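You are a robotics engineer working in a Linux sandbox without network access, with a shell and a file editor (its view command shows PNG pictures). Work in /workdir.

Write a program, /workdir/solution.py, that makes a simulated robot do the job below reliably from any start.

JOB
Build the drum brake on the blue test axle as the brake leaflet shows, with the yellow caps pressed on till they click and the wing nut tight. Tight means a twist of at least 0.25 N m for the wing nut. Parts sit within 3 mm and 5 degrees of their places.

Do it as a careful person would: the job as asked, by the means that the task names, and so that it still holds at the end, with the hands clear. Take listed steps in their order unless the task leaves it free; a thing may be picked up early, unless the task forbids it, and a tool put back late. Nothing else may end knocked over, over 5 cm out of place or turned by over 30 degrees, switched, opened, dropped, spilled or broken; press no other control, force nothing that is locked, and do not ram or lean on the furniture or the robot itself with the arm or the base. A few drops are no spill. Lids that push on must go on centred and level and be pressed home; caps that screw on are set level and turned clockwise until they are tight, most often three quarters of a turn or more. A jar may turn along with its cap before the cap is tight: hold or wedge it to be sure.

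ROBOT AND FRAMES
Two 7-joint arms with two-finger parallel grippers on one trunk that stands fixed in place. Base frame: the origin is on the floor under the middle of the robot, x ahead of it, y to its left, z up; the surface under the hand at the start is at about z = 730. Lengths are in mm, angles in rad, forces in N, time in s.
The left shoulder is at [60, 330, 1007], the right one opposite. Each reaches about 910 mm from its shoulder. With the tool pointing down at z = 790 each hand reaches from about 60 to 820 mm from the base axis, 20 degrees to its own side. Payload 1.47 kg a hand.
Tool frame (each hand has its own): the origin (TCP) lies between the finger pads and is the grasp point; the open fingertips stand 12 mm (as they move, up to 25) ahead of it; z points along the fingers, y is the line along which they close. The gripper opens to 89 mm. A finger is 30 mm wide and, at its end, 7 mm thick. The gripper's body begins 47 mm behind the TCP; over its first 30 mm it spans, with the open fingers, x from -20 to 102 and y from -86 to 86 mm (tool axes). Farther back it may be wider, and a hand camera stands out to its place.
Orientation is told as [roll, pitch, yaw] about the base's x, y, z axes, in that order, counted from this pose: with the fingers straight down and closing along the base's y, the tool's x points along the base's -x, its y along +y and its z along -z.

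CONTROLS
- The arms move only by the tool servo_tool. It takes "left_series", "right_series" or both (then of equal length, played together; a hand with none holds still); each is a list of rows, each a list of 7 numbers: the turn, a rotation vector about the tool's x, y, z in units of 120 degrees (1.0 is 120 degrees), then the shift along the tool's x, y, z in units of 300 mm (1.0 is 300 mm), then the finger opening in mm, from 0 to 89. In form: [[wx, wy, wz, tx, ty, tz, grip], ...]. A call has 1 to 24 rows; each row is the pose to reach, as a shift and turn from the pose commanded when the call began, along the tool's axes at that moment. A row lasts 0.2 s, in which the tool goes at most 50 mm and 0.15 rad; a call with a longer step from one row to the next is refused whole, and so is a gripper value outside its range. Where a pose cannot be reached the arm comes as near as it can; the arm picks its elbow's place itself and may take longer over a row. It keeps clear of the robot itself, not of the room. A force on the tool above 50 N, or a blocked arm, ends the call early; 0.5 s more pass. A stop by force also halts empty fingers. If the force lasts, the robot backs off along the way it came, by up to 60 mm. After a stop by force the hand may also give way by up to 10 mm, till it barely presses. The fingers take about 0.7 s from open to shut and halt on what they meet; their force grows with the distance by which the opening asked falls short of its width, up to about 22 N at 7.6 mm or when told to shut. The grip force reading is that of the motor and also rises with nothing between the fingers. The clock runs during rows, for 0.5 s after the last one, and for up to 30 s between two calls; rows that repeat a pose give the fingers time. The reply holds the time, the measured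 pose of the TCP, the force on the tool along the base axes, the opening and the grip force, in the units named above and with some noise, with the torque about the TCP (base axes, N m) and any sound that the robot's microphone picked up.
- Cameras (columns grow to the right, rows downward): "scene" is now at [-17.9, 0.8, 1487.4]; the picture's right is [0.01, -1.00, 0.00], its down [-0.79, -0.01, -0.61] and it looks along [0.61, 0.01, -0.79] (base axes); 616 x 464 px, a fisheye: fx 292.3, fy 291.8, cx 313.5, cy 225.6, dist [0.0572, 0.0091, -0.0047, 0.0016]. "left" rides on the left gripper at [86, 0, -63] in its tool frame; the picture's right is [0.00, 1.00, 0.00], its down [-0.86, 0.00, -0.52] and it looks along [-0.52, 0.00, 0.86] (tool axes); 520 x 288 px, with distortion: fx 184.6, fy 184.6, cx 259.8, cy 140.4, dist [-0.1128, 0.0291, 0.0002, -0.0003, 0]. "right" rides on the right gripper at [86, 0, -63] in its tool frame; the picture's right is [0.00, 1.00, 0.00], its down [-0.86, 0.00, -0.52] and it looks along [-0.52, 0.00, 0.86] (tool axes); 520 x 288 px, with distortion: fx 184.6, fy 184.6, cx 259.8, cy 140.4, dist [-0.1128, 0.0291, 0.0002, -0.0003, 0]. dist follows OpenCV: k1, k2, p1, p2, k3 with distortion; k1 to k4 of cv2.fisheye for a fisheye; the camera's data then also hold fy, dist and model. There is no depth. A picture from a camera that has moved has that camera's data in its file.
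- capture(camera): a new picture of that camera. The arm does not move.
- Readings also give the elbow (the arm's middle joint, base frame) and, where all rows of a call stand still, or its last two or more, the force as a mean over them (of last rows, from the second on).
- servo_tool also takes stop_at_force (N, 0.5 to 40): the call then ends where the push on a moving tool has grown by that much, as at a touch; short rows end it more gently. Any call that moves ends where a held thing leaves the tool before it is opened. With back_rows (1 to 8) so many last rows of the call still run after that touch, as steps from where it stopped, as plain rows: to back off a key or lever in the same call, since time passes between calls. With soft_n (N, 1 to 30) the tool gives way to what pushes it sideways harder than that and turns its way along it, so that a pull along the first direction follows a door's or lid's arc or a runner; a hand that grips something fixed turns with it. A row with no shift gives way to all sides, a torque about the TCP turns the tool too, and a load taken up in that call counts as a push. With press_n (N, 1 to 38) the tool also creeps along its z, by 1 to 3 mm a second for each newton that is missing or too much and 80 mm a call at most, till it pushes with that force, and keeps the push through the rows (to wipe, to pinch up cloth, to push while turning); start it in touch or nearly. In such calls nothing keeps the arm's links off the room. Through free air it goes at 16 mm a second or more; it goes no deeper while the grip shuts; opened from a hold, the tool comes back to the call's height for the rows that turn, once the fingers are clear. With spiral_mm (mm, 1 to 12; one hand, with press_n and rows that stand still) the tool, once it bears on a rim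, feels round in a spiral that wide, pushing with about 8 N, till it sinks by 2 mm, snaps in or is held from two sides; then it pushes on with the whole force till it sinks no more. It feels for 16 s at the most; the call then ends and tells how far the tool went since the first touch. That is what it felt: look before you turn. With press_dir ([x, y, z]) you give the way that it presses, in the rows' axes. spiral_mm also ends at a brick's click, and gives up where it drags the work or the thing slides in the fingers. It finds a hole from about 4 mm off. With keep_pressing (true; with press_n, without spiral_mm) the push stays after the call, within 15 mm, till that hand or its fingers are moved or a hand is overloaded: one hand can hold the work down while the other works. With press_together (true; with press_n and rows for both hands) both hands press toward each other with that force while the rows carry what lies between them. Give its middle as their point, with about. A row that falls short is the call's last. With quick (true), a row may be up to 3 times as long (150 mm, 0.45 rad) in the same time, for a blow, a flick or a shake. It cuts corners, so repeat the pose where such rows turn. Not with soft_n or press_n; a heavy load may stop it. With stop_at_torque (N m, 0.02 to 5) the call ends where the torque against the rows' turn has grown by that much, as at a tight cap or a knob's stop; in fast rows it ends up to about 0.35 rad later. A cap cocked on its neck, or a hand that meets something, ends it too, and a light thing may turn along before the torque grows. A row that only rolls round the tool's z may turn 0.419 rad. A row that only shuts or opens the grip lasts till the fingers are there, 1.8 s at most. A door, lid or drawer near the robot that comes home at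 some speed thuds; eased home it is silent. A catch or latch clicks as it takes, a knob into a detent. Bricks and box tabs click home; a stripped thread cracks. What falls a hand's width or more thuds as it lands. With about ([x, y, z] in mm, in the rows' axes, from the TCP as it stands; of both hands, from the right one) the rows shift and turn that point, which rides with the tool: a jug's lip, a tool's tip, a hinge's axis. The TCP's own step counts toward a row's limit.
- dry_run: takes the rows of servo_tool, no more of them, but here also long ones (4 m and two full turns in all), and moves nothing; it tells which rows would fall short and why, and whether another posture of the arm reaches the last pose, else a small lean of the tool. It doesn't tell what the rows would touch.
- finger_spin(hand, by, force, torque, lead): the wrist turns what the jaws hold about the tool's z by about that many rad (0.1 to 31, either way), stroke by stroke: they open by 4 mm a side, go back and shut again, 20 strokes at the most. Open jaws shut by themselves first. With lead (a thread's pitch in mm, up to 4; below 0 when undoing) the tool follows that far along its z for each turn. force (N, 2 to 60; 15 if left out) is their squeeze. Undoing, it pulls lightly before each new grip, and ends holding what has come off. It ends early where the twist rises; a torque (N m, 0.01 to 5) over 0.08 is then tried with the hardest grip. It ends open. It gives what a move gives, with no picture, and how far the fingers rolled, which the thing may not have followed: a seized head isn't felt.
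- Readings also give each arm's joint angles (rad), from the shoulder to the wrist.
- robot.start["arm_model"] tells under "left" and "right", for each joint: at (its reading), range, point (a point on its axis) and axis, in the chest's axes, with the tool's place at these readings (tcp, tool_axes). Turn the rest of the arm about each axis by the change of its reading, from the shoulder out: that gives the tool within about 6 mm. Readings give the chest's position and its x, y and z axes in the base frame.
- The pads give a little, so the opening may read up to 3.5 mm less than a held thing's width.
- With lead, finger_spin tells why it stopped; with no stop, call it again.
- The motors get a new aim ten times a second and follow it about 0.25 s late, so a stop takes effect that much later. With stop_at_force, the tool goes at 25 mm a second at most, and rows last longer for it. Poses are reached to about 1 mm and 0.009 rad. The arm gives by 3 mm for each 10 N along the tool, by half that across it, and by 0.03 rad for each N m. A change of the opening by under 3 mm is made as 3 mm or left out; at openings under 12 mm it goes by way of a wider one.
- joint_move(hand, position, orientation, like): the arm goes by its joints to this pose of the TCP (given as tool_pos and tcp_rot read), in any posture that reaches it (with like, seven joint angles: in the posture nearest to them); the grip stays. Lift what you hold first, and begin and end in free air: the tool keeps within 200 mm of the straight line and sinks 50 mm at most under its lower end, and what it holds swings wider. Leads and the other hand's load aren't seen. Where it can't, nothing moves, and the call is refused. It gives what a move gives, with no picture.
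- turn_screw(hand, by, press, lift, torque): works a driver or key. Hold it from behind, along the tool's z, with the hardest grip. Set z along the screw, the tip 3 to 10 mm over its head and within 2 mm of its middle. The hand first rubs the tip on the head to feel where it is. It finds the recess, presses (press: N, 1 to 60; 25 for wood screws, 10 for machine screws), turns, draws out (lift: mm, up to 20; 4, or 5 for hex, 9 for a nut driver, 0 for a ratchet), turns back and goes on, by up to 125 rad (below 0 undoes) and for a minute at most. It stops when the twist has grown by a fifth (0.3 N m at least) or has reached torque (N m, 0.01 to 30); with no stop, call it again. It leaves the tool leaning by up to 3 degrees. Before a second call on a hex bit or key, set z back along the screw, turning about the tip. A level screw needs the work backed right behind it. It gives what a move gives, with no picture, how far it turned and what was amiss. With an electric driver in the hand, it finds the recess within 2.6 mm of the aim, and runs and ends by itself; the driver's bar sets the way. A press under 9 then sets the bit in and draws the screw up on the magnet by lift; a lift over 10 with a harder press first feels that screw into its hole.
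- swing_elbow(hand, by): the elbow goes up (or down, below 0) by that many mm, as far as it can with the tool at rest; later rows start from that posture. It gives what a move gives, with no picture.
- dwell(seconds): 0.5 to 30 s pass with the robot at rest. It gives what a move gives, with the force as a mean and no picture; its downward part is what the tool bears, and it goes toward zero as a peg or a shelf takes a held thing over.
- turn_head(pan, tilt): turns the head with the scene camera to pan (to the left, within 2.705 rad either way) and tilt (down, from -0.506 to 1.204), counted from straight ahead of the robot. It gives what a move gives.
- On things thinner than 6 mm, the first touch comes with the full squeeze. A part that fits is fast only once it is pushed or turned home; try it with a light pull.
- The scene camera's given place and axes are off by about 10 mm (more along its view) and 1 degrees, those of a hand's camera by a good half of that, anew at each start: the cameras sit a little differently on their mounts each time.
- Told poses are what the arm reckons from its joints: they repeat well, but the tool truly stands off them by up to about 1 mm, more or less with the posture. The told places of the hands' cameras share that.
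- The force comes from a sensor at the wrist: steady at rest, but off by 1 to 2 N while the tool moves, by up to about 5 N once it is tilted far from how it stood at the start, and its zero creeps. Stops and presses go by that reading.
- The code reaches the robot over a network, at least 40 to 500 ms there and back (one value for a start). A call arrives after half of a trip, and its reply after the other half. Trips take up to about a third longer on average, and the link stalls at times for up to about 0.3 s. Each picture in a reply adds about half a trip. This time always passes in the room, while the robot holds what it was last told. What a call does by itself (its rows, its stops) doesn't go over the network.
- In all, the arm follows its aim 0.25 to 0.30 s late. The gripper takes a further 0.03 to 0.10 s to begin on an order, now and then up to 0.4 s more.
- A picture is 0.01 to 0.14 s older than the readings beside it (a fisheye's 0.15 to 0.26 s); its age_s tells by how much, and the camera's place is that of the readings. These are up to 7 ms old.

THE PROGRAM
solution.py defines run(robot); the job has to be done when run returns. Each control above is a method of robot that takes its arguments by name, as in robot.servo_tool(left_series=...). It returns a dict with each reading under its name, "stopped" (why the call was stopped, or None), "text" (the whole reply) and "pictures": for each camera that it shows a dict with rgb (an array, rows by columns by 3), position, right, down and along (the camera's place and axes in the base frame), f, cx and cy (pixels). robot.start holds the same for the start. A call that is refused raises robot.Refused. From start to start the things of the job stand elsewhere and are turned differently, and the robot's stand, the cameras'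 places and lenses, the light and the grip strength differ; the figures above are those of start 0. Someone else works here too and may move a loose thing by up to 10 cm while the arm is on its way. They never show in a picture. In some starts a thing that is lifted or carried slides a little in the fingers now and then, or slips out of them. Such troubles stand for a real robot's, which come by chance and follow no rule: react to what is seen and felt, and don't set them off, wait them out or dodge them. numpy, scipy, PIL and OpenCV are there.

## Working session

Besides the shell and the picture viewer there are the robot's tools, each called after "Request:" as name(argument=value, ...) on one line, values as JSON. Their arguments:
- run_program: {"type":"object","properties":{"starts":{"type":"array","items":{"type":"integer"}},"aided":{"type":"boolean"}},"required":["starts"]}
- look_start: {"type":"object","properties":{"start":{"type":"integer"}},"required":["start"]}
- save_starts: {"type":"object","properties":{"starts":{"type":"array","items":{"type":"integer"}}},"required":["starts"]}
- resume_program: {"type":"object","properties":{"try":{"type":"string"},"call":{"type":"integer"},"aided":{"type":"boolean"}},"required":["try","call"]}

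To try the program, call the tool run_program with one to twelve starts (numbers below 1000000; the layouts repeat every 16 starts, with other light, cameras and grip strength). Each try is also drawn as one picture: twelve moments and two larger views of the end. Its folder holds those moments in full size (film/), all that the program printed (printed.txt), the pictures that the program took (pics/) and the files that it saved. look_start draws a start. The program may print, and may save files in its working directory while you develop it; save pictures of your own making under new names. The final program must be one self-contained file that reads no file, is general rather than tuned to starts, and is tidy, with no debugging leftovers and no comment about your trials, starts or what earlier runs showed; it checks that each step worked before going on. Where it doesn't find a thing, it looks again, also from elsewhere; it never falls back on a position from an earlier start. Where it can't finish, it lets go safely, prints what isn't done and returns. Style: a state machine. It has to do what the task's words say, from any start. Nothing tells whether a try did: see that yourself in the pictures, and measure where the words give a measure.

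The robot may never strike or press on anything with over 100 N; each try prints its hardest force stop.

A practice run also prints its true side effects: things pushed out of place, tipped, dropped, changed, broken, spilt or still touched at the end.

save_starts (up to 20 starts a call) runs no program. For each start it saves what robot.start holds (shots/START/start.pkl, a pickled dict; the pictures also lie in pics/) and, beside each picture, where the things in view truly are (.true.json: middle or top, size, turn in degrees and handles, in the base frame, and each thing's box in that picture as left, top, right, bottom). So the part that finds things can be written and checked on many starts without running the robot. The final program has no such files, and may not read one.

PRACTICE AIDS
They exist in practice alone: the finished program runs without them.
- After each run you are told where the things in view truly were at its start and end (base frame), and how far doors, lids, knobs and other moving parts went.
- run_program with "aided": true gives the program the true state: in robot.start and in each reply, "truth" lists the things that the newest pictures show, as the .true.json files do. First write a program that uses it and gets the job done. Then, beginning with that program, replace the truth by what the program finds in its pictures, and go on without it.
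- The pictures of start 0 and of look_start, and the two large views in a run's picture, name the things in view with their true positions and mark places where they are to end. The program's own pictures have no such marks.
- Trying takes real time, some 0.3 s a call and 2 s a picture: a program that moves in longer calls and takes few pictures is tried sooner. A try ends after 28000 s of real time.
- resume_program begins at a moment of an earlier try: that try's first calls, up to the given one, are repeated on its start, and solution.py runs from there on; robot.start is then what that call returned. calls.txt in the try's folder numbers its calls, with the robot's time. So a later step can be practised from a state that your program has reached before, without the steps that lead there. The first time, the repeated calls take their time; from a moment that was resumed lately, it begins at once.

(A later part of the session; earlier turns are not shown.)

```bash
cd /workdir/dev; sed -n 520,839p p70_job.py
```

```text
    def way_round(self, goal):
        """Corners of a way that keeps a small part from passing over the open brake more than it must."""
        hand, centre = self.hand, self.axle[:2, 3]
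        if len(self.done) < 4 or hand.load.shape.radius > 30:
            return []
        radius = 82 + hand.load.shape.radius
        ends = apply(hand.at @ hand.grasp, hand.load.shape.middle)[:2] - centre, goal[:2] - centre
        first, last = map(heading, ends)
        spans = np.linalg.norm(ends, axis=1)
        if spans.max() < radius:
            return []
        if spans[0] < 12:
            first = last = self.way_in(last)
        if spans[1] < 12:
            last = self.way_in(first)
        sweep, tangents = wrap(last - first), np.arccos(radius / np.maximum(spans, radius))
        arc = first + np.sign(sweep) * np.arange(tangents[0], abs(sweep) - tangents[1], 0.4)
        angles = [first] * int(spans[0] < radius) + list(arc) + [last] * int(spans[1] < radius)
        return [centre + radius * rz(a)[:2, 0] for a in angles]

    def way_in(self, bearing):
        """The nearest bearing on which to pass from the rim to the axle: along a spoke, once the drum is on."""
        drum = self.fitted('drum')
        return bearing + wrap(heading(drum.T[:, 1]) - bearing, rad(72)) if drum else bearing

    def carry(self, T):
        """Brings the held part to above a pose; gives the tool's pose for it."""
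        hand, obstacles = self.hand, self.obstacles()
        corners = self.way_round(apply(T, hand.load.shape.middle))
        hand.go(hand.clear_of(T @ inv(hand.grasp), obstacles, 12), obstacles, corners)
        if hand.load.name != 'spring' or self.plan.goal is not None:
            self.review_grasp()
        return T @ inv(hand.grasp)

    def spring_skew(self):
        """How far to the side of its place in the fingers either eye of the held spring shows, at most."""
        hand, shape, others = self.hand, SHAPES['spring'], self.things()
        views, held = [hand.look()], hand.at @ hand.grasp
        starts = [held @ pose([0, side, 0], rz(spin)) for side in (0, -2, 2, -4, 4) for spin in (0, -0.06, 0.06)]
        fits = [fit(shape, start, views, [0.5, 2, 0.01, 0.05, 1e-4, 0.05], others, (3, 2, 1.5, 1.2, 1.2), start)
                for start in starts]
        T = max(fits, key=lambda T: edge_match(shape, T, views, others)[0])
        return np.abs(apply(inv(held) @ T, np.array([(-34, 0, 0), (34, 0, 0)]))[:, 1]).max()

    def review_grasp(self):
        """Looks whether the held part has slid or turned in the fingers, and takes that into account."""
        hand = self.hand
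        kind, views, others = hand.load.kind, [hand.look()], self.things()
        held = hand.at @ hand.grasp
        frame = pose(apply(held, self.plan.grasp.centre), hand.at[:3, :3])
        spin = 0.1 if kind.name in ('plate', 'drum', *SHOES) else 0.01
        down = -hand.at[2, :3] * [1, 0, 1]
        moves = [np.r_[slide * down, 0, pitch, 0] for slide, pitch in ((0, 0), (4, 0), (8, 0), (0, 0.2), (0, -0.2))]
        moves += [np.r_[0, 0, 0, 0, 0, a] for a in (-0.3, -0.15, 0.15, 0.3) if kind.name in ('plate', 'drum')]
        spread = np.r_[0.3 + 2 * np.abs(down), 0.01, 0.1, spin]
        fits = [fit(kind.shape, start @ inv(frame) @ held, views, spread, others, (4, 3, 2, 1.5, 1.2, 1.2), start)
                for move in moves for start in [frame @ twist(move)]]
        matches = np.array([edge_match(kind.shape, T, views, others) for T in fits])
        best = (matches[:, 0] * matches[:, 1] / (matches[:, 1] + 20) + 0.08 * (np.arange(len(fits)) == 0)).argmax()
        change = untwist(inv(frame) @ fits[best] @ inv(held) @ frame)
        change[:3] = down * (change[:3] @ down)
        if np.linalg.norm(change[:3]) < 2.2 and abs(change[4]) * kind.shape.radius < 2.2 or matches[best].prod() < 40:
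            change[:5] = 0
        hand.grasp = inv(hand.at) @ frame @ twist(change) @ inv(frame) @ held

    def let_go(self, opening):
        hand, part = self.hand, self.hand.load
        part.T, hand.load = hand.at @ hand.grasp, None
        hand.set_fingers(opening)
        hand.move_by(-hand.aim[:3, 2] * (35 + part.shape.radius if lean(hand.aim) > 0.5 else 4), 4.0)
        hand.move(hand.clear_of(hand.aim, self.obstacles(), 15), 20.0)

    def put(self, goal, fall, opening):
        hand = self.hand
        tool = self.carry(goal)
        hand.settle(pose([*tool[:2, 3], hand.aim[2, 3]], tool[:3, :3]), within=1.5)
        if hand.lower(tool[2, 3] + fall + 4, 4.0, 5) or hand.lower(tool[2, 3] + fall - 2.5, 1.0, 3.5):
            hand.move_by(0.6 * UP)
        self.let_go(opening)

    def set_down(self):
        self.put(self.plan.goal, self.plan.fall, self.plan.release)
        return self.inspect if self.part.name == self.step.name and not self.clearing else self.choose

    def insert(self):
        """Takes the held part to its seat; a shoe goes on swung out a little, clear of the cam."""
        hand, step, plan, part = self.hand, self.step, self.plan, self.part
        seat, side = self.seat @ plan.twin, SHOES.get(part.name)
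        entry = swung(seat, side, 0.025) if side else seat
        self.carry(entry)
        hand.heard = ''
        if not step.catches:
            return self.drop_on
        self.approach(entry, step.catches[0])
        self.thread(entry @ inv(hand.grasp), step.catches[0])
        if part.name == 'nut':
            return self.fasten
        if part.name == 'cap':
            return self.press
        tool = seat @ inv(hand.grasp)
        for catch in step.catches[1:]:
            if not (self.slide(tool[2, 3] + catch + 2.5, 4.0) and self.slide(tool[2, 3] + catch - 4, 1.0)):
                raise Snag('the part sticks')
        if side:
            hand.move(hand.aim @ inv(entry @ inv(hand.grasp)) @ tool, 1.0, rest=1)
        safely_on = tool[2, 3] + min(12, step.catches[-1] - 4)
        if not self.slide(tool[2, 3] + plan.fall + 2.5, 4.0) and hand.at[2, 3] > safely_on:
            raise Snag('the part sticks')
        if hand.lower(tool[2, 3] + (plan.fall if plan.fall > 0.5 else -1.5), 1.0, 5):
            hand.move_by(0.7 * UP)
        self.let_go(plan.release)
        part.T = seat
        return self.inspect

    def drop_on(self):
        """Lets the spring go right over its posts, and pushes it down with the fingertips."""
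        hand, seat = self.hand, self.seat @ self.plan.twin
        if self.spring_skew() > 3.5 and self.again('askew', 3):
            raise Snag('the spring has shifted in the fingers')
        tool = seat @ inv(hand.grasp)
        hand.settle(shifted(tool, (self.plan.fall + 5) * UP))
        hand.settle(shifted(tool, (self.plan.fall + 1.7) * UP), within=0.45)
        self.let_go(self.plan.release)
        self.part.T = seat
        inward = unit((self.axle[:3, 3] - seat[:3, 3]) * [1, 1, 0])
        self.tamp(pose(seat[:3, 3] + 7 * inward + 4.7 * UP, hand.aim[:3, :3]), 36.0)
        return self.inspect

    def seat_shoe(self):
        """Pushes a shoe that is cocked on its anchor pin down by the boss."""
        seat = self.seat_of(self.step)
        boss = seat @ pose(anchor(SHOES[self.part.name]) + 21.7 * UP)
        self.tamp(self.handiest([boss @ pose(R=rz(yaw) @ DOWN) for yaw in (0, PI)]), 13.0)
        self.part.T = seat
        return self.inspect

    def handiest(self, tools):
        """Of some poses of the tool, the one that an arm takes most easily; that arm is put to use."""
        hand, tool = max(((hand, tool) for hand in self.hands for tool in tools),
                         key=lambda choice: min(40, choice[0].slack(choice[1])) + 10 * (choice[0] is self.hand))
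        self.use(hand)
        return tool

    def tamp(self, tips, opening, click_forces=()):
        """Pushes down with the fingertips as far as a pose, and there with each of the forces till it clicks."""
        hand, tool = self.hand, shifted(tips, fingertip(opening) * UP)
        hand.opening, hand.heard = opening, ''
        aligned = np.allclose(hand.aim[:3, :3], tool[:3, :3], atol=0.05)
        if np.linalg.norm(hand.aim[:2, 3] - tool[:2, 3]) > 15 or not aligned:
            hand.go(hand.clear_of(tool, self.obstacles(), 15), self.obstacles())
        hand.settle(shifted(tool, 14 * UP), within=1.0)
        for force in (4, 10):
            if not hand.lower(tool[2, 3] - 2, 1.3, force) or hand.at[2, 3] < tool[2, 3] + 2:
                break
        for force in click_forces:
            if 'snap' not in hand.heard and abs(hand.at[2, 3] - tool[2, 3]) < 4:
                hand.bear_down(force, 10)
        hand.move(hand.clear_of(hand.aim, self.obstacles(), 15), 15.0)

    def approach(self, entry, catch):
        """Lowers the held part to just above its pin; an early touch tells how far it has slid down in the fingers."""
        hand = self.hand
        tool = entry @ inv(hand.grasp)
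        top = tool[2, 3] + catch
        hand.settle(pose([*tool[:2, 3], hand.aim[2, 3]], tool[:3, :3]), within=1.0)
        if hand.lower(top + 12, 4.5, 6):
            raise Snag('the part met something')
        if hand.lower(top + 2.5, 1.4, 3.5):
            hand.grasp = inv(hand.at) @ shifted(hand.at @ hand.grasp, UP * (top - hand.at[2, 3]))
            hand.move_by(3 * UP)

    def thread(self, tool, catch):
        """Gets the held part onto its pin, feeling round for it if it lands on top."""
        hand, top = self.hand, tool[2, 3] + catch
        for offset in PROBES if self.part.name in SHOES else PROBES[:3]:
            hand.settle(shifted(tool, offset + (catch + 2.5) * UP))
            if hand.lower(top - 4.5, 0.9, 3.5) and hand.at[2, 3] > top - 2 and self.part.name not in SHOES:
                hand.bear_down(8, 3, spiral_mm=4)
            if hand.at[2, 3] < top - 2:
                return
            hand.move_by(3 * UP)
        raise Snag('the part does not go on')

    def slide(self, z, step):
        """Lowers the part along its pin, giving way to what pushes it sideways; tells whether it got down."""
        hand = self.hand
        for _ in range(4):
            if not hand.lower(z, step, 7) or hand.at[2, 3] < z + 0.7:
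                return True
            hand.move_by(2 * UP + np.clip(0.2 * hand.push * [1, 1, 0], -0.8, 0.8))
        return False

    def turn_in_place(self):
        """Turns a part that is on its pin to face the right way."""
        hand, seat = self.hand, self.seat @ self.plan.twin
        spin = heading((seat[:3, :3] @ self.origin[:3, :3].T)[:, 0])
        pivot = pose(self.origin[:3, 3])
        hand.move(pivot @ pose(UP, rz(spin)) @ inv(pivot) @ hand.aim, 2.0, rest=2)
        self.let_go(self.plan.release)
        self.part.T = seat
        return self.inspect

    def press(self):
        """Presses the held cap on and listens for its click."""
        hand, part = self.hand, self.part
        hand.bear_down(16, 12)
        self.let_go(self.plan.release)
        part.T, part.fast = self.seat, 'snap' in hand.heard
        return self.inspect if part.fast else self.push_cap

    def push_cap(self):
        """Presses a cap that has not clicked in the grip, with the shut fingertips on its top."""
        top = self.seat @ pose(self.part.shape.high[2] * UP)
        self.tamp(self.handiest([top @ pose(R=rz(yaw) @ DOWN) for yaw in (0, PI)]), 0.0, (16, 22, 28))
        self.part.fast = 'snap' in self.hand.heard
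        return self.inspect

    def fasten(self):
        """Runs the wing nut down in half turns till it is tight."""
        hand, part = self.hand, self.part
        start, lowest = hand.at, (self.seat @ self.plan.twin @ inv(hand.grasp))[2, 3]
        part.T, hand.load = start @ hand.grasp, None

        def at(angle, turned):
            return shifted(start @ pose(R=rz(angle)), UP * max(lowest - start[2, 3], -PITCH * turned / (2 * PI)))

        def advance(to, step, **options):
            way = np.linspace(0, to - angle, math.ceil((to - angle) / step) + 1)[1:]
            stopped = hand.play([at(angle + a, turned + a) for a in way] + [at(to, turned + to - angle)], **options)
            moved = wrap(heading((inv(at(angle, turned)) @ hand.aim)[:, 0]) - PI / 2) + PI / 2
            return stopped, angle + moved, turned + moved

        angle = turned = 0.0
        while not part.fast and turned < 2 * PI * (THREAD / PITCH + 4):
            if angle > PI - 0.05:
                hand.set_fingers(60)
                hand.play([at(angle - PI * k / 9, turned) for k in range(1, 10)])
                angle -= PI
                hand.settle(at(angle, turned))
                hand.grip(23)
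                if not 18 < hand.width < 30:
                    raise Snag('the nut is not between the fingers')
            stiff, angle, turned = advance(PI, rad(15), stop_at_torque=0.13)
            for _ in range(13 * stiff):
                before = hand.wrench[2]
                _, angle, turned = advance(angle + rad(5), rad(2.6))
                part.fast = min(before + 0.15, hand.wrench[2]) > 0.45
                if part.fast:
                    print(f'wing nut tightened to {hand.wrench[2]:.2f} N m')
                    break
        part.T = hand.at @ pose(R=rz(-rad(27))) @ hand.grasp
        hand.set_fingers(60)
        hand.move(hand.clear_of(hand.aim, self.obstacles(), 20), 20.0)
        return self.inspect

    def check(self):
        """Books a part that was seen to sit in its place, and goes on to the next step."""
        part = self.part
        part.T = self.seat_of(self.step)
        self.done.append(part)
        print(f'{part.name} fitted')
        self.tries.clear()
        self.failed.clear()
        for hand in self.hands:
            hand.refused.clear()
        return self.choose

    def lose(self):
        hand = self.hand
        print(f'the {hand.load.name} slipped out')
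        self.hints.insert(0, hand.at[:3, 3])
        self.shaken |= self.from_axle(hand.at[:3, 3]) < 160
        hand.load = None
        hand.move_by(UP * max(10, TABLE + 150 - hand.aim[2, 3]), 20.0)
        return self.search

    def recover(self):
        """Backs off after a snag, and puts down what the hand holds."""
        hand = self.hand
        if not self.again('snag', 12) or self.ground is None:
            return self.give_up
        self.failed += filter(None, [self.plan])
        self.shaken |= self.from_axle(hand.at[:3, 3]) < 100 and hand.at[2, 3] < TABLE + 130
        if hand.load:
            hand.move(hand.clear_of(hand.aim, self.obstacles(), 9), 8.0)
            self.put(self.resting_place(), 0, self.plan.opening)
        else:
            hand.set_fingers(min(WIDE, max(hand.opening, hand.width + 8)))
            hand.move(hand.clear_of(shifted(hand.aim, 10 * UP), self.obstacles(), 15), 15.0)
        self.park(hand)
        return self.choose

    def resting_place(self):
        """Where to put the held part down, lying the way it lay before."""
        hand, part = self.hand, self.hand.load
        boxes, obstacles = grown(hand.boxes(), 4), self.obstacles()
        for _, spot in self.free_spots(part, hand.at[:3, 3]):
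            for yaw in (0, 0.8, -0.8, 1.6, -1.6, PI):
                R = rz(yaw) @ self.origin[:3, :3]
                goal = pose(spot + part.kind.depth(R) * UP - R @ part.shape.middle, R)
                tool = goal @ inv(hand.grasp)
                if hand.slack(tool) > 10 and rise(tool, boxes, obstacles, TABLE - 99) <= 0:
                    return goal
        return self.origin

    def give_up(self):
        print('not done:', ', '.join(step.name for step in STEPS[len(self.done):]))
        if self.hand and self.hand.load:
            self.hand.lower(TABLE + 20, 4.0, 4)
            self.let_go(self.plan.opening)
        return self.finish

    def finish(self):
        for hand in self.hands:
            self.park(hand)


def run(robot):
    Job(robot).run()
```

```bash
cd /workdir/dev; cat p50_hand.py
```

```text
# ---------------------------------------------------------------------------
# One arm with its gripper and camera.
# ---------------------------------------------------------------------------

class Dropped(Exception):
    """The held part has left the fingers."""


class Snag(Exception):
    """A move or a step did not go as planned."""


def lean_of(R):
    """The turn, as a vector, that takes a tool from straight down to where R points it."""
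    return unit(np.cross(-UP, R[:, 2])) * math.acos(np.clip(-R[2, 2], -1, 1))


def yaw_of(R):
    return heading(-(turn(-lean_of(R)) @ R)[:, 0])


def rise(T, boxes, points, floor=TABLE):
    """How far boxes in the frame T must go up to be clear above the floor and the points."""
    corners = apply(T, box_corners(boxes)).reshape(-1, 3)
    low, high = corners.min(0), corners.max(0)
    near = (points[:, 2] > low[2] - 25) & ((points[:, :2] > low[:2]) & (points[:, :2] < high[:2])).all(1)
    local = apply(inv(T), points[near]).astype(np.float32)
    down = np.where(np.abs(T[2, :3]) < 1e-6, 1e-6, -T[2, :3])
    enter, leave = -np.inf, np.inf
    for k in range(3):
        first, last = np.sort(boxes[:, :, k] / down[k], 1).astype(np.float32).T
        start = local[:, k] / np.float32(down[k])
        enter, leave = np.maximum(enter, first[:, None] - start), np.minimum(leave, last[:, None] - start)
    return float(leave[enter < leave].max(initial=max(floor - low[2], -25)))


def grown(boxes, margin):
    return boxes + [[-margin], [margin]]


def cover(points, cell=24):
    """A few boxes that hold all the points between them."""
    columns = np.floor(points[:, :2] / cell).astype(int) @ [1, 1000]
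    groups = [points[columns == column] for column in np.unique(columns)]
    return np.array([(group.min(0), group.max(0)) for group in groups])


def between(A, B, step, turn_step=0.14):
    """Poses on the straight way from A to B, without A."""
    shift, spin = B[:3, 3] - A[:3, 3], turn_vector(A[:3, :3].T @ B[:3, :3])
    n = max(1, math.ceil(np.linalg.norm(shift) / step), math.ceil(np.linalg.norm(spin) / turn_step))
    return [pose(A[:3, 3] + shift * k / n, A[:3, :3] @ turn(spin * k / n)) for k in range(1, n + 1)]


class Hand:
    FLANGE, WRIST_OFFSET, ARM = 247.0, 76.0, 649.0
    STIFFNESS = 1.7

    def __init__(self, robot, side):
        self.robot, self.side = robot, side
        self.sign = 1 if side == 'left' else -1
        self.shoulder = np.array([60.0, 330.0 * self.sign, 1007.0])
        self.home = pose([300, 430 * self.sign, 1020], rz(rad(70 * self.sign)) @ DOWN)
        self.mount, self.wood = np.eye(4), None
        self.load = self.grasp = self.load_width = None
        self.refused, self.heard, self.idle = [], '', np.zeros((2, 3))
        self.note(robot.start)
        self.aim, self.opening = self.at, min(WIDE, self.width)

    def note(self, reply):
        def reading(name):
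            return np.array(reply[f'{self.side}_{name}'], float)

        self.at = pose(reading('tool_pos'), Rotation.from_euler('xyz', reading('tcp_rot')).as_matrix() @ DOWN)
        self.force, self.torque = reading('wrist_force'), reading('ft_torque')
        self.width, self.joints = float(reading('gripper_width')), reading('joint angles')
        self.heard = str(reply.get('heard') or self.heard)

    @property
    def push(self):
        """The force on the tool, beyond what it bore when it last stood in free air."""
        return self.force - self.idle[0]

    @property
    def wrench(self):
        return self.torque - self.idle[1]

    def look(self):
        return Picture(self.robot.capture(camera=self.side)['pictures'][self.side], self)

    # What the arm can reach.

    def bearing(self, T):
        return heading(T[:3, 3] - self.FLANGE * T[:3, 2] - self.shoulder)

    def wrist_turn(self, T):
        """The last joint's angle: it ends at 0 and at a full turn, where the camera faces the elbow."""
        return (yaw_of(T[:3, :3]) - self.bearing(T)) % (2 * PI)

    def present_turn(self):
        joint = PI + self.sign * self.joints[6]
        return joint + wrap(self.wrist_turn(self.aim) - joint)

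    def wound(self, most):
        """Whether the arm has wound away from its natural posture, in which every joint has travel to spare."""
        aside = max(abs(self.joints[0] + self.sign * self.bearing(self.at)), abs(self.joints[2]))
        return aside > most or abs(self.joints[4]) > 1.6 and self.joints[5] < 0

    def slack(self, T):
        """How many mm the arm has to spare at a pose; below 0 where it cannot take it."""
        if any(np.linalg.norm(T[:2, 3] - other[:2, 3]) < 25 and np.trace(T[:3, :3].T @ other[:3, :3]) > 2.93
               for other in self.refused):
            return -1.0
        arm = T[:3, 3] - self.FLANGE * T[:3, 2] - self.shoulder
        along = arm @ T[:3, 2]
        stretch = math.hypot(np.linalg.norm(arm - along * T[:3, 2]) - self.WRIST_OFFSET, along)
        fold = math.atan2(np.linalg.norm(np.cross(arm, T[:3, 2])), along)
        return min(self.ARM - 8 - stretch, stretch - 150, arm[0] - 60, 500 - 100 * T[2, 2] + self.sign * arm[1],
                   200 * (rad(155) - abs(self.wrist_turn(T) - PI)), 200 * (rad(140) - fold), 200 * (fold - rad(25)))

    def forearm_meets(self, T, points):
        """Whether points stand where the forearm may come down, on its way from the shoulder to a pose."""
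        flange = T[:3, 3] - self.FLANGE * T[:3, 2]
        along, aside, _ = ((points - flange) @ rz(heading(self.shoulder - flange))).T
        return bool(((along > 0) & (np.abs(aside) < 110) & (points[:, 2] > flange[2] - 121 + 0.4 * along)).any())

    # Moves.

    def rows(self, poses):
        """The poses as rows for the robot, with turns that run on smoothly past a half turn."""
        rows, last = [], np.zeros(3)
        for T in poses:
            shift, spin = np.split(untwist(inv(self.aim) @ T), 2)
            last = min(spin, spin - 2 * PI * unit(spin), key=lambda option: np.linalg.norm(option - last))
            rows.append([*map(float, last / rad(120)), *map(float, shift / 300), float(self.opening)])
        return {self.side + '_series': rows}

    def play(self, poses, **options):
        """Goes through the poses; tells whether a stop that was asked for ended it."""
        while poses:
            chunk, poses = poses[:24], poses[24:]
            reply = self.robot.servo_tool(**self.rows(chunk), **options)
            self.note(reply)
            stopped = reply['stopped'] or ''
            self.aim = self.at if stopped else chunk[-1]
            if self.load and ('left the tool' in stopped or self.width < self.load_width - 4.5):
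                raise Dropped
            if 'left the tool' in stopped:
                gaps = [untwist(inv(self.at) @ T) * [1, 1, 1, 100, 100, 100] for T in chunk]
                reached = np.linalg.norm(gaps, axis=1).argmin()
                poses = between(self.at, chunk[reached], 10.0) + chunk[reached + 1:] + poses
            elif stopped and 'asked' not in stopped and 'spiral_mm' not in options:
                raise Snag(stopped)
            elif stopped:
                return True
        return False

    def move(self, T, step=40.0, rest=0, **options):
        return self.play(between(self.aim, T, step) + [T] * rest, **options)

    def move_by(self, shift, step=40.0, **options):
        return self.move(shifted(self.aim, shift), step, **options)

    def settle(self, T, step=15.0, within=0.6):
        """Goes to a pose in free air and corrects what is left over."""
        self.move(T, step, rest=1)
        for _ in range(3):
            error, skew = self.at[:3, 3] - T[:3, 3], turn_vector(self.at[:3, :3] @ T[:3, :3].T)
            if np.linalg.norm(error * [1, 1, 0.5]) < within and np.abs(skew).max() < 0.012:
                break
            if np.linalg.norm(error) > 15 or np.linalg.norm(skew) > 0.1:
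                self.aim = self.at
                raise Snag('the arm fell short')
            self.aim = pose(T[:3, 3] + np.where(np.abs(error) > 1.5, 1, 0.7) * error,
                            turn(np.where(np.abs(skew) > 0.009, skew, 0)) @ T[:3, :3])
            self.move(T, step, rest=1)
        self.idle = np.array([self.force, self.torque])

    def unwind(self, goal, most):
        """Raises the elbow of a wound arm, else takes up the natural posture anew; tells whether that was done."""
        if not self.wound(most):
            return False
        self.note(self.robot.swing_elbow(hand=self.side, by=400))
        self.aim = self.at
        natural = [-self.sign * self.bearing(goal), 0, 0, 2.1, 0, 1.3, self.sign * (self.wrist_turn(goal) - PI)]
        for height in (30, 55, 80, 105):
            if not self.wound(most):
                break
            ready = self.shoulder + rz(self.bearing(goal)) @ [420, 0, height]
            self.move_by(UP * max(0, TABLE + 190 - self.aim[2, 3]))
            self.move(pose(ready, self.aim[:3, :3]))
            with suppress(self.robot.Refused):
                self.note(self.robot.joint_move(hand=self.side, position=ready.tolist(), like=natural,
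                                                orientation=[0.0, 0.0, yaw_of(goal[:3, :3])]))
            self.aim = self.at
        return not self.wound(most)

    def lower(self, z, step, force):
        """Goes straight down to a height; tells whether something stopped it on the way."""
        return z < self.aim[2, 3] - 0.1 and self.move_by(UP * (z - self.aim[2, 3]), step, rest=1, stop_at_force=force)

    def bear_down(self, force, rows, **options):
        """Presses straight down with a force for the time of so many rows, then eases off."""
        start = self.at
        self.play([self.aim] * rows, press_n=force, press_dir=(-self.aim[2, :3]).tolist(), **options)
        self.aim = shifted(self.at, -UP * self.push[2] / self.STIFFNESS)
        if self.push[2] > 6:
            place = self.at if 'spiral_mm' in options else start
            self.move(pose([*place[:2, 3], self.at[2, 3] - 1], place[:3, :3]), 3.0, rest=1)

    def set_fingers(self, opening):
        self.opening = opening
        self.play([self.aim] * 3)

    def grip(self, width):
        """Grips with full force; the fingers lengthen as they shut, so they go no farther than that takes."""
        self.set_fingers(width - 12 if width > 25 else 0)

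    def boxes(self):
        more = cover(apply(self.grasp, self.load.shape.points)) if self.load else finger_boxes(self.opening)
        return np.vstack([finger_boxes(self.width), BODY_BOXES, more])

    def cruise(self, T, boxes, obstacles):
        """The height at which to pass a place: low with a load, which then has not far to fall."""
        if not self.load:
            return T[2, 3] + max(0, rise(T, boxes, obstacles, TABLE + 40))
        low = shifted(T, UP * (TABLE - T[2, 3]))
        return TABLE + rise(low, boxes, obstacles)

    def route(self, goal, obstacles, corners=()):
        """Poses that lead up, over the obstacles and down to the goal, with the wrist turning the way it can."""
        start = self.aim
        ends = [np.r_[T[:3, 3], lean_of(T[:3, :3]), self.bearing(T) + wrist]
                for T, wrist in ((start, self.present_turn()), (goal, self.wrist_turn(goal)))]
        way = ends[1] - ends[0]
        step, margin = (28.0, 12.0) if self.load else (42.0, 14.0)
        track = np.array([start[:2, 3], *corners, goal[:2, 3]])
        lengths = np.r_[0, np.cumsum(np.linalg.norm(np.diff(track, axis=0), axis=1) + 1e-6)]
        n = max(1, math.ceil(math.hypot(lengths[-1], way[2]) / step), math.ceil(np.linalg.norm(way[3:]) / 0.13))
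        stages = np.linspace(*ends, n + 1)
        for k in (0, 1):
            stages[:, k] = np.interp(np.linspace(0, lengths[-1], n + 1), lengths, track[:, k])
        poses = [pose(v[:3], turn(v[3:6]) @ rz(v[6]) @ DOWN) for v in stages]
        boxes = grown(self.boxes(), margin)
        heights = ndimage.maximum_filter1d([self.cruise(T, boxes, obstacles) for T in poses], 3)
        heights[[0, -1]] = np.maximum(heights[[0, -1]], [start[2, 3], goal[2, 3]])
        heights = (heights - step * np.abs(np.subtract.outer(range(n + 1), range(n + 1)))).max(1)
        over = [shifted(T, UP * (z - T[2, 3])) for T, z in zip(poses, heights)]
        path = between(start, over[0], step / 2) + [over[0]] if heights[0] > start[2, 3] + 1 else []
        for A, B in zip(over, over[1:]):
            path += between(A, B, 48.0, 0.148)
        return path + ([over[-1]] + between(over[-1], goal, step / 2) if heights[-1] > goal[2, 3] + 1 else [])

    def can_follow(self, path):
        picks = sorted({*np.linspace(0, len(path) - 1, 12).astype(int)})
        return 'short' not in self.robot.dry_run(**self.rows([path[k] for k in picks]))['text']

    def reach(self, goal, obstacles, corners=(), winding=None):
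        """Goes over the obstacles to the goal, by way of the corners if it can; tells whether it got there.

        An arm that arrives wound by more than winding is sorted out."""
        path = self.route(goal, obstacles, corners)
        if self.can_follow(path):
            self.play(path + [goal] * 2)
            if winding and self.unwind(goal, winding) and not self.is_at(goal):
                return self.reach(goal, obstacles)
            if self.is_at(goal):
                return True
            self.aim = self.at
        elif len(corners) or self.unwind(goal, 0.4):
            return self.reach(goal, obstacles)
        self.refused.append(goal)
        return False

    def is_at(self, T):
        error = untwist(inv(T) @ self.at)
        return np.linalg.norm(error[:3]) < 12 and np.linalg.norm(error[3:]) < 0.1

    def go(self, goal, obstacles, corners=()):
        if not self.reach(goal, obstacles, corners):
            raise Snag('out of reach')

    def clear_of(self, T, obstacles, margin):
        """The pose, raised as far as the hand and its load need to be clear."""
        return shifted(T, UP * max(0, rise(T, grown(self.boxes(), margin), obstacles)))

    def sight(self, work, target, distance, obstacles, winding):
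        """Pictures of a point in the posture that will work on it, so that the arm's own error drops out."""
        pictures = []
        for direction in ((0.2, -0.34, 1), (-0.2, -0.34, 1), (0, 0.08, 1)):
            for shortening in (1, 0.5, 0):
                ray = LENS[:3, :3] @ unit(shortening * np.array(direction) + (1 - shortening) * np.array([0, 0.08, 1]))
                T = pose(target - work[:3, :3] @ (LENS[:3, 3] + distance * ray), work[:3, :3])
                T = self.clear_of(T, obstacles, 15)
                if self.slack(T) > -6 and self.reach(T, obstacles, winding=winding):
                    pictures.append(self.look())
                    break
        if not pictures and self.reach(self.clear_of(shifted(work, 45 * UP), obstacles, 15), obstacles):
            pictures.append(self.look())
        if not pictures or not self.can_follow([work]):
            self.refused.append(work)
            raise Snag('out of reach')
        return pictures

    def view(self, target, distance, obstacles, stances):
        """Takes a picture of a point from the cheapest stance that the arm can take, or gives None.

        A stance is a cost, the tool's yaw and its pitch; the pitch STEEP looks straight down."""
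        present, boxes, choices = self.present_turn(), grown(self.boxes(), 14.0), []
        for cost, yaw, pitch in stances:
            R = rz(yaw) @ ry(pitch) @ DOWN
            T = pose(target - R @ (LENS[:3, 3] + distance * SIGHT), R)
            slack = self.slack(T)
            if slack > 0:
                choices.append((cost + 0.25 * abs(self.wrist_turn(T) - present) + 0.02 * max(0, 30 - slack), T))
        tries = 0
        for _, T in sorted(choices, key=lambda choice: choice[0]):
            if tries < 8 and self.slack(T) > 0 and rise(T, boxes, obstacles, TABLE + 30) <= 0:
                tries += 1
                if self.reach(T, obstacles, winding=1.1):
                    return self.look()
        return None
```

```bash
cd /workdir/dev; cat p60_plan.py; sed -n 75,168p p20_parts.py; grep -n "def finger_boxes" -B12 -A14 p30_camera.py
```

```text
# ---------------------------------------------------------------------------
# Choosing a grasp that works both where a part lies and where it is to go.
# ---------------------------------------------------------------------------

Grasp = namedtuple('Grasp', 'tool centre width plain cost')
Plan = namedtuple('Plan', 'cost hand grasp opening twin goal fall release')
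MOST_LEAN = rad(69)
WOUND_BACK = rad(272)  # The wrist's angle from which it has the travel to screw the nut down.


@cache
def grasps(kind):
    """All ways to hold a kind of part; tool is the tool's pose in the part's frame."""
    found = []
    for number, (centre, axis, width) in enumerate(kind.grips):
        unusual = number > 0 and kind.spins in (1, 2) and kind.name != 'plate'
        for y in np.outer((1, -1), axis):
            z = unit(y * y[2] - UP) if abs(y[2]) < 0.99 else np.array([1.0, 0, 0])
            for pitch in np.radians(np.arange(0, 360, 11.25)):
                R = np.column_stack([np.cross(y, z), y, z]) @ ry(pitch)
                found += [Grasp(pose(centre - R @ [offset, 0, fingertip(width) - bite], R), np.array(centre, float),
                                width, number == 0 and offset == 0, 0.06 * abs(offset) + 0.25 * rank + 0.3 * unusual)
                          for offset in (0, -6, 6, -11, 11) for rank, bite in enumerate(kind.bites)]
    return found


def hold_of(shape, grasp):
    """How far inside the rims of both pads a grasp has the part; 0 if the fingers cannot shut on it."""
    local, boxes = apply(inv(grasp.tool), shape.points), finger_boxes(grasp.width + 1.5)
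    if ((local[:, None] > boxes[:, 0]) & (local[:, None] < boxes[:, 1])).all(2).any():
        return 0.0
    inside = np.minimum(fingertip(grasp.width) - local[:, 2], 15 - np.abs(local[:, 0]))
    return min(inside[np.abs(side * local[:, 1] - grasp.width / 2) < 3].max(initial=0) for side in (-1, 1))


@cache
def hand_boxes(width, opening, margin):
    """The room that the hand takes up while its fingers go from one width to the other."""
    fingers = [finger_boxes(gap) + [[-spare, -spare, 0], [spare, spare, 0.2]]
               for gap in np.linspace(width, opening, 3) for spare in [min(margin, (gap - width) / 2 + 0.8)]]
    return np.vstack(fingers + [grown(BODY_BOXES, margin)])


def lean(T):
    return math.acos(np.clip(-T[2, 2], -1, 1))


class Planner:
    """Plans for one part, among the points of all other things."""

    def __init__(self, part, hands, obstacles, failed):
        self.part, self.kind, self.hands, self.obstacles, self.failed = part, part.kind, hands, obstacles, failed
        self.own = apply(part.T, part.shape.points)
        self.tall = obstacles[obstacles[:, 2] > TABLE + 20][::7]

    def strain(self, hand, T):
        """What a pose costs the arm, or None."""
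        slack = min(hand.slack(T), hand.slack(shifted(T, 45 * UP)))
        if slack <= 0 or lean(T) > MOST_LEAN or lean(T) > 0.6 and hand.forearm_meets(T, self.tall):
            return None
        return lean(T) + 0.015 * max(0, 40 - slack)

    def opening(self, grasp):
        """How wide the fingers can come down round the part and what that costs, or None."""
        tool, room = self.part.T @ grasp.tool, None
        for spare, margin, cost in ((4, 0, 2.0), (6, 0.8, 1.0), (9, 2, 0.4), (14, 4, 0)):
            opening = min(WIDE, grasp.width + spare)
            if rise(tool, hand_boxes(grasp.width, opening, margin), self.obstacles) > 0:
                break
            if rise(tool, hand_boxes(opening, opening, 0), self.own) <= 0:
                room = opening, cost
        hold = hold_of(self.kind.shape, grasp) if room else 0
        return (room[0], room[1] + 0.3 * max(0, 4.5 - hold)) if hold > 1.4 else None

    def picks(self, worth):
        """The grasps that an arm can take where the part lies, the cheapest first; worth adds to their cost."""
        choices = []
        for number, grasp in enumerate(grasps(self.kind)):
            tool = self.part.T @ grasp.tool
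            if lean(tool) < MOST_LEAN and abs(tool[2, 1]) < 0.6:
                lowest = tool[2, 3] + fingertip(grasp.width) * tool[2, 2] - 15 * abs(tool[2, 0])
                extra = worth(grasp) if lowest > TABLE else None
                for hand, bias in self.hands if extra is not None else ():
                    strain = self.strain(hand, tool)
                    if strain is not None:
                        doubt = sum(0.4 * np.allclose(plan.grasp.tool[:3, :3], grasp.tool[:3, :3], atol=0.1) + 0.15
                                    for plan in self.failed if plan.hand is hand)
                        choices.append((grasp.cost + strain + extra + bias + doubt + abs(tool[2, 1]), hand, number))
        openings = cache(lambda number: self.opening(grasps(self.kind)[number]))
        for cost, hand, number in sorted(choices, key=lambda choice: choice[0]):
            room = openings(number)
            if room:
                yield cost + room[1], hand, grasps(self.kind)[number], room[0]

    def best(self, worth, finish):
        plans = []
        for number, (cost, hand, grasp, opening) in enumerate(self.picks(worth)):
            plans += [Plan(cost + extra, hand, grasp, opening, *rest) for extra, *rest in finish(hand, grasp)]
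            if number > 120 or plans and number > 24:
                break
        return min(plans, key=lambda plan: plan.cost, default=None)

    def to_seat(self, step, seat):
        """A plan that takes the part straight to its seat, or None."""
        kind = self.kind
        turns = [rz(rad(a)) for a in range(0, 360, 15)] if step.name == 'nut' else kind.twins
        twins = [kind.about_middle(R) for R in turns]

        def worth(grasp):
            least = min(lean(pose(R=flip) @ grasp.tool) for flip in kind.flips)
            return 2 * least if least <= step.lean and (grasp.plain or step.lean > 0.01) else None

        def finish(hand, grasp):
            wrist, choices = hand.wrist_turn(self.part.T @ grasp.tool), []
            for twin in twins:
                tool = seat @ twin @ grasp.tool
                strain, turned = self.strain(hand, tool), hand.wrist_turn(tool)
                if strain is not None and lean(tool) <= step.lean + 0.01:
                    if step.name != 'nut':
                        choices.append((strain + 0.12 * abs(turned - wrist), twin, tool))
                    elif (abs(turned - WOUND_BACK) < rad(20)
                          and all(hand.slack(tool @ pose(R=rz(a))) > 0 for a in (1.5, 3, 4))):
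                        choices.append((strain + abs(turned - WOUND_BACK), twin, tool))
            for cost, twin, tool in sorted(choices, key=lambda choice: choice[0])[:8]:
                for spare, margin, extra in ((10, 2, 0), (6, 0.8, 0.4)):
                    release = min(WIDE, grasp.width + spare)
                    fall = max(0, rise(tool, hand_boxes(grasp.width, release, margin), self.obstacles))
                    if fall <= step.fall:
                        yield cost + extra + 0.15 * fall, twin, None, fall, release

        return self.best(worth, finish)

    def follow_up(self, goal):
        """What it will cost to take a part that is not upright from the side, as the hand must to stand it up."""
        ways = [flip[:, 2] for flip in self.kind.flips] if abs(goal[2, 2]) < 0.9 else [(0, 1, 0), (0, -1, 0)]
        above = apply(goal, self.kind.shape.middle) + 20 * UP
        tools = [pose(above, rz(heading(goal[:3, :3] @ way)) @ ry(rad(58)) @ DOWN) for way in ways]
        strains = [(self.strain(hand, tool), tool) for tool in tools for hand, _ in self.hands]
        return min((strain - 1 for strain, tool in strains
                    if strain is not None and rise(tool, grown(BODY_BOXES, 8), self.tall, TABLE - 99) <= 0),
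                   default=2.5)

    def endings(self):
        """The turns at which the part may be let go on the table: cost, turn and whether it will lie on its side."""
        kind, R = self.kind, self.part.T[:3, :3]
        for down in {tuple(np.round(twin @ -rest[2], 2) + 0.0) for rest in kind.rests for twin in kind.twins}:
            down = unit(np.array(down))
            awry = min(math.acos(np.clip(-(flip @ down)[2], -1, 1)) for flip in kind.flips)
            for short in np.arange(0, kind.topple * (awry < 0.1) + 0.01, 0.2):
                for side in np.arange(0, 2 * PI, PI / 8) if short else [0]:
                    up = -resting(down).T @ rz(side) @ rx(short) @ -UP
                    swing = math.acos(np.clip(up @ R[2], -1, 1))
                    if swing < 2 * MOST_LEAN:
                        yield 4.5 * awry + 1.8 * short + 0.3 * swing, resting(-R @ up) @ R, awry > 0.7

    def to_table(self, spots, anyhow=False):
        """A plan that sets the part down on a free spot, as nearly upright as the arm can manage or anyhow, or None."""
        kind = self.kind
        most_fall = 14 if anyhow else 1.5 + 12 * kind.topple
        costs, turns, lying = map(np.array, zip(*([(0, self.part.T[:3, :3], False)] if anyhow else self.endings())))
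        depths = np.array([kind.depth(R) for R in turns])

        @cache
        def corners(width):
            return box_corners(hand_boxes(width, min(WIDE, width + 10), 0)).reshape(-1, 3)

        def options(grasp):
            """For each target, its cost and how far the part has to fall at the end."""
            leans = np.arccos(np.clip(-turns[:, 2] @ grasp.tool[:3, 2], -1, 1))
            lowest = (turns[:, 2] @ (apply(grasp.tool, corners(grasp.width)) - kind.shape.middle).T).min(1)
            falls = np.maximum(0, 0.3 - lowest - depths)
            return np.where((leans < MOST_LEAN) & (falls < most_fall), costs + 0.2 * falls + leans, np.inf), falls

        def worth(grasp):
            least = options(grasp)[0].min()
            return least if np.isfinite(least) else None

        def finish(hand, grasp):
            wrist, (prices, falls), choices = hand.wrist_turn(self.part.T @ grasp.tool), options(grasp), []
            for k in prices.argsort()[:2]:
                for extra, spot in spots if np.isfinite(prices[k]) else ():
                    for yaw in np.radians(np.arange(0, 360, 30)):
                        goal = pose(spot + depths[k] * UP - rz(yaw) @ turns[k] @ kind.shape.middle, rz(yaw) @ turns[k])
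                        tool = shifted(goal @ grasp.tool, falls[k] * UP)
                        strain = self.strain(hand, tool)
                        if strain is not None:
                            strain += 0.15 * abs(hand.wrist_turn(tool) - wrist) + (lying[k] and self.follow_up(goal))
                            choices.append((prices[k] - prices.min() + extra + strain, goal, falls[k]))
            release = min(WIDE, grasp.width + 10)
            boxes = hand_boxes(grasp.width, release, 5)
            for cost, goal, fall in sorted(choices, key=lambda choice: choice[0])[:25]:
                if rise(goal @ grasp.tool, boxes, self.obstacles, TABLE - 99) <= fall:
                    yield cost, np.eye(4), goal, fall, release
                    return

        return self.best(worth, finish)
class Kind:
    """What is known of a kind of part.

    It looks the same after 1/spins of a turn (0: any turn) and, with flips, upside down.  downs are its
    directions that may point down at rest.  A grip is a middle, the line of closing and the width;
    bites tell how far past that middle the fingertips may go, the best first.  Let go within the angle
    topple of upright, it falls onto its foot."""

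    def __init__(self, name, spins, flips, downs, grips, bites, topple):
        self.name, self.shape, self.spins, self.grips, self.bites = name, SHAPES[name], spins, grips, bites
        self.topple, self.large = topple, self.shape.radius > 50
        self.tone = np.bincount(self.shape.skin[2]).argmax()
        self.rests = [resting(down) for down in downs]
        self.flips = [np.eye(3), rx(PI)][:1 + flips]
        self.twins = [rz(2 * PI * k / (spins or 24)) @ flip for flip in self.flips for k in range(spins or 24)]

    def about_middle(self, R):
        return pose(self.shape.middle - R @ self.shape.middle, R)

    def apart(self, A, B):
        """How far the points of the part lie apart at two poses, at most, if what looks alike counts as alike."""
        points = self.shape.creases[0][::7] - self.shape.middle
        shift = apply(A, self.shape.middle) - apply(B, self.shape.middle)
        turns = np.array(self.twins)
        if not self.spins:
            turns = np.array([flip @ rz(heading(M[:2, 0] + M[1::-1, 1] * [1, -1]))
                              for flip in self.flips for M in [(B[:3, :3] @ flip).T @ A[:3, :3]]])
        gaps = shift + points @ (A[:3, :3] - B[:3, :3] @ turns).swapaxes(1, 2)
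        return float(np.linalg.norm(gaps, axis=2).max(1).min())

    def levelled(self, R):
        """The nearest turn at which the part stands on one of its ends."""
        return resting(R[:, 2] * -np.sign(R[2, 2] + 1e-9)) @ R

    def depth(self, R):
        """How far the part reaches below its middle when turned by R."""
        return float(-((self.shape.points - self.shape.middle) @ R[2]).min())

    def headings(self, rest):
        """The turns about the vertical that make a resting part look different."""
        period = 2 * PI
        if abs(rest[2, 2]) > 0.99:
            period = period / self.spins if self.spins else 0.01
        count = math.ceil(period * self.shape.radius / 5.5)
        return [rz(a) @ rest for a in np.linspace(0, period, count, endpoint=False)]


def round_grips(z, width, step=15, first=0.0):
    return [((0, 0, z), rz(rad(a))[:, 0], width) for a in np.arange(first, 180, step)]


def shoe_grips(side):
    outward = [np.array([side * math.cos(a), math.sin(a), 0]) for a in np.radians([0, -28, 22, -54, 40])]
    by_the_rim = [(50.1 * out + z * UP, out, 9.7) for out in outward for z in (17, 1.2)]
    return [*by_the_rim, ((50 * side, 0, 10.85), (0, 0, 1), 21.7)]


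UPRIGHT = (0, 0, -1)
KINDS = {kind.name: kind for kind in (
    Kind('plate', 1, False, [UPRIGHT, (0, -0.27, 0.96)], round_grips(12, 27.6, 45, 22.5), (5, 3), 0.6),
    Kind('cam', 2, False, [UPRIGHT, (0.95, 0, 0.3), (0, 1, 0)],
         [((0, 0, 36), (1, 0, 0), 7.6), ((0, 0, 36), (0, 1, 0), 19.4), ((0, 0, 29), (0, 1, 0), 19.4)], (6, 3), 0),
    *[Kind(name, 1, False, [UPRIGHT, UP, (1, 0, 0), (-1, 0, 0)], shoe_grips(side), (2, 4), 0.8)
      for name, side in (('leading shoe', 1), ('trailing shoe', -1))],
    Kind('spring', 2, True, [UPRIGHT, (0, 0.55, -0.83), (0, -0.55, -0.83)],
         [((0, 0, 0), (1, 0, 0), 79),
          *[((x, 0, 0), rx(rad(a))[:, 1], 9.4) for x in (0, -18, 18) for a in range(-60, 61, 20)]], (3.6,), 0),
    Kind('link', 2, True, [UPRIGHT],
         [((0, 0, 1.35), (0, 1, 0), 17), ((0, 0, 1.35), (1, 0, 0), 43)], (3.6, 2.3, 1.05), 0.6),
    Kind('cap', 0, False, [UPRIGHT, (1, 0, 0), UP], round_grips(5.5, 14.6), (3, 1.5), 0.45),
    Kind('sleeve', 0, True, [UPRIGHT, (1, 0, 0)],
         [grip for z in (13.9, 20, 7.8) for grip in round_grips(z, 21.8, 20)], (2, 5), 0.4),
    Kind('drum', 5, False, [UPRIGHT, UP], round_grips(45, 29.8, 18), (5, 3.5), 0.6),
    Kind('washer', 0, True, [UPRIGHT], round_grips(1.25, 29.6), (3.6, 2.2, 0.95), 0.6),
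    Kind('nut', 2, False, [UPRIGHT, (0, 0.84, 0.54), (0, 1, 0), UP],
         [*[((0, 0, 6), rz(rad(a))[:, 1], 22.8) for a in (0, -16, 16)], ((0, 0, 21), (1, 0, 0), 48.6)], (3, 1.5), 0.6))}

# The steps of the leaflet.  seat: where the part goes in the axle's frame; catches: the heights above
# that at which it may catch on a pin; fall: from how high it may be let go; lean: how far the tool may lean.
Step = namedtuple('Step', 'name carrier seat catches fall lean')
STEPS = [Step('plate', 'axle', (0, 0, 30), (78, 16.3), 3, 0.3),
         Step('cam', 'plate', (0, -42, 15), (21.6,), 12, 1.0),
         Step('leading shoe', 'plate', (0, 0, 35), (28.4, 20.8), 4, 0.45),
         Step('trailing shoe', 'plate', (0, 0, 35), (28.4, 20.8), 4, 0.45),
         Step('spring', 'shoes', (0, -22, 50), (), 12, 0.01),
         Step('spring', 'shoes', (0, 22, 50), (), 12, 0.01),
         Step('link', 'plate', (0, 42, 57), (11.4,), 6, 0.25),
         Step('cap', 'plate', (13, 42, 60), (8.4,), 0, 0.45),
         Step('cap', 'plate', (-13, 42, 60), (8.4,), 0, 0.45),
         Step('sleeve', 'axle', (0, 0, 46), (62,), 25, 0.45),
         Step('drum', 'axle', (0, 0, 40), (34.7, 17), 4, 0.3),
         Step('washer', 'axle', (0, 0, 92), (16,), 8, 0.45),
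         Step('nut', 'axle', (0, 0, 94.5), (13.5,), 0, 0.01)]
THREAD, PITCH = 10.5, 1.8
6-
7-LENS = pose([86, 0, -63], Rotation.from_matrix([[0, -0.8556, -0.5177], [1, 0, 0], [0, -0.5177, 0.8556]]).as_matrix())
8-SIGHT = unit(LENS[:3, :3] @ [0, -0.18, 1])
9-STEEP = math.atan2(-SIGHT[0], SIGHT[2])
10-WIDE = 89.0
11-
12-
13-def fingertip(opening):
14-    """How far the fingertips stand ahead of the TCP."""
15-    return math.sqrt(55 ** 2 - (opening / 2 - 9) ** 2) - 29.9
16-
17-
18:def finger_boxes(opening):
19-    tip, pad = fingertip(opening), opening / 2
20-    layers = ((15, 0, 6.5, 0, 8), (16, 0, 13.3, 8, 41), (16, 0, 20, 41, 48), (16, 0, 27, 48, 55),
21-              (18, -5, 34, 55, 58), (18, -5, 41, 58, 75))
22-    return np.array([[(-x, min(side * (pad + y0), side * (pad + y1)), tip - z1),
23-                      (x, max(side * (pad + y0), side * (pad + y1)), tip - z0)]
24-                     for x, y0, y1, z0, z1 in layers for side in (-1, 1)])
25-
26-
27-BODY_BOXES = np.array([[(-24, -52, -77), (30, 52, -46.5)], [(30, -24, -110), (104, 24, -62)],
28-                       [(-54, -55, -150), (70, 55, -77)], [(-85, -85, -300), (85, 85, -150)],
29-                       [(-121, -121, -300), (121, 121, -235)]], float)
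30-
31-
32-def box_corners(boxes):
```

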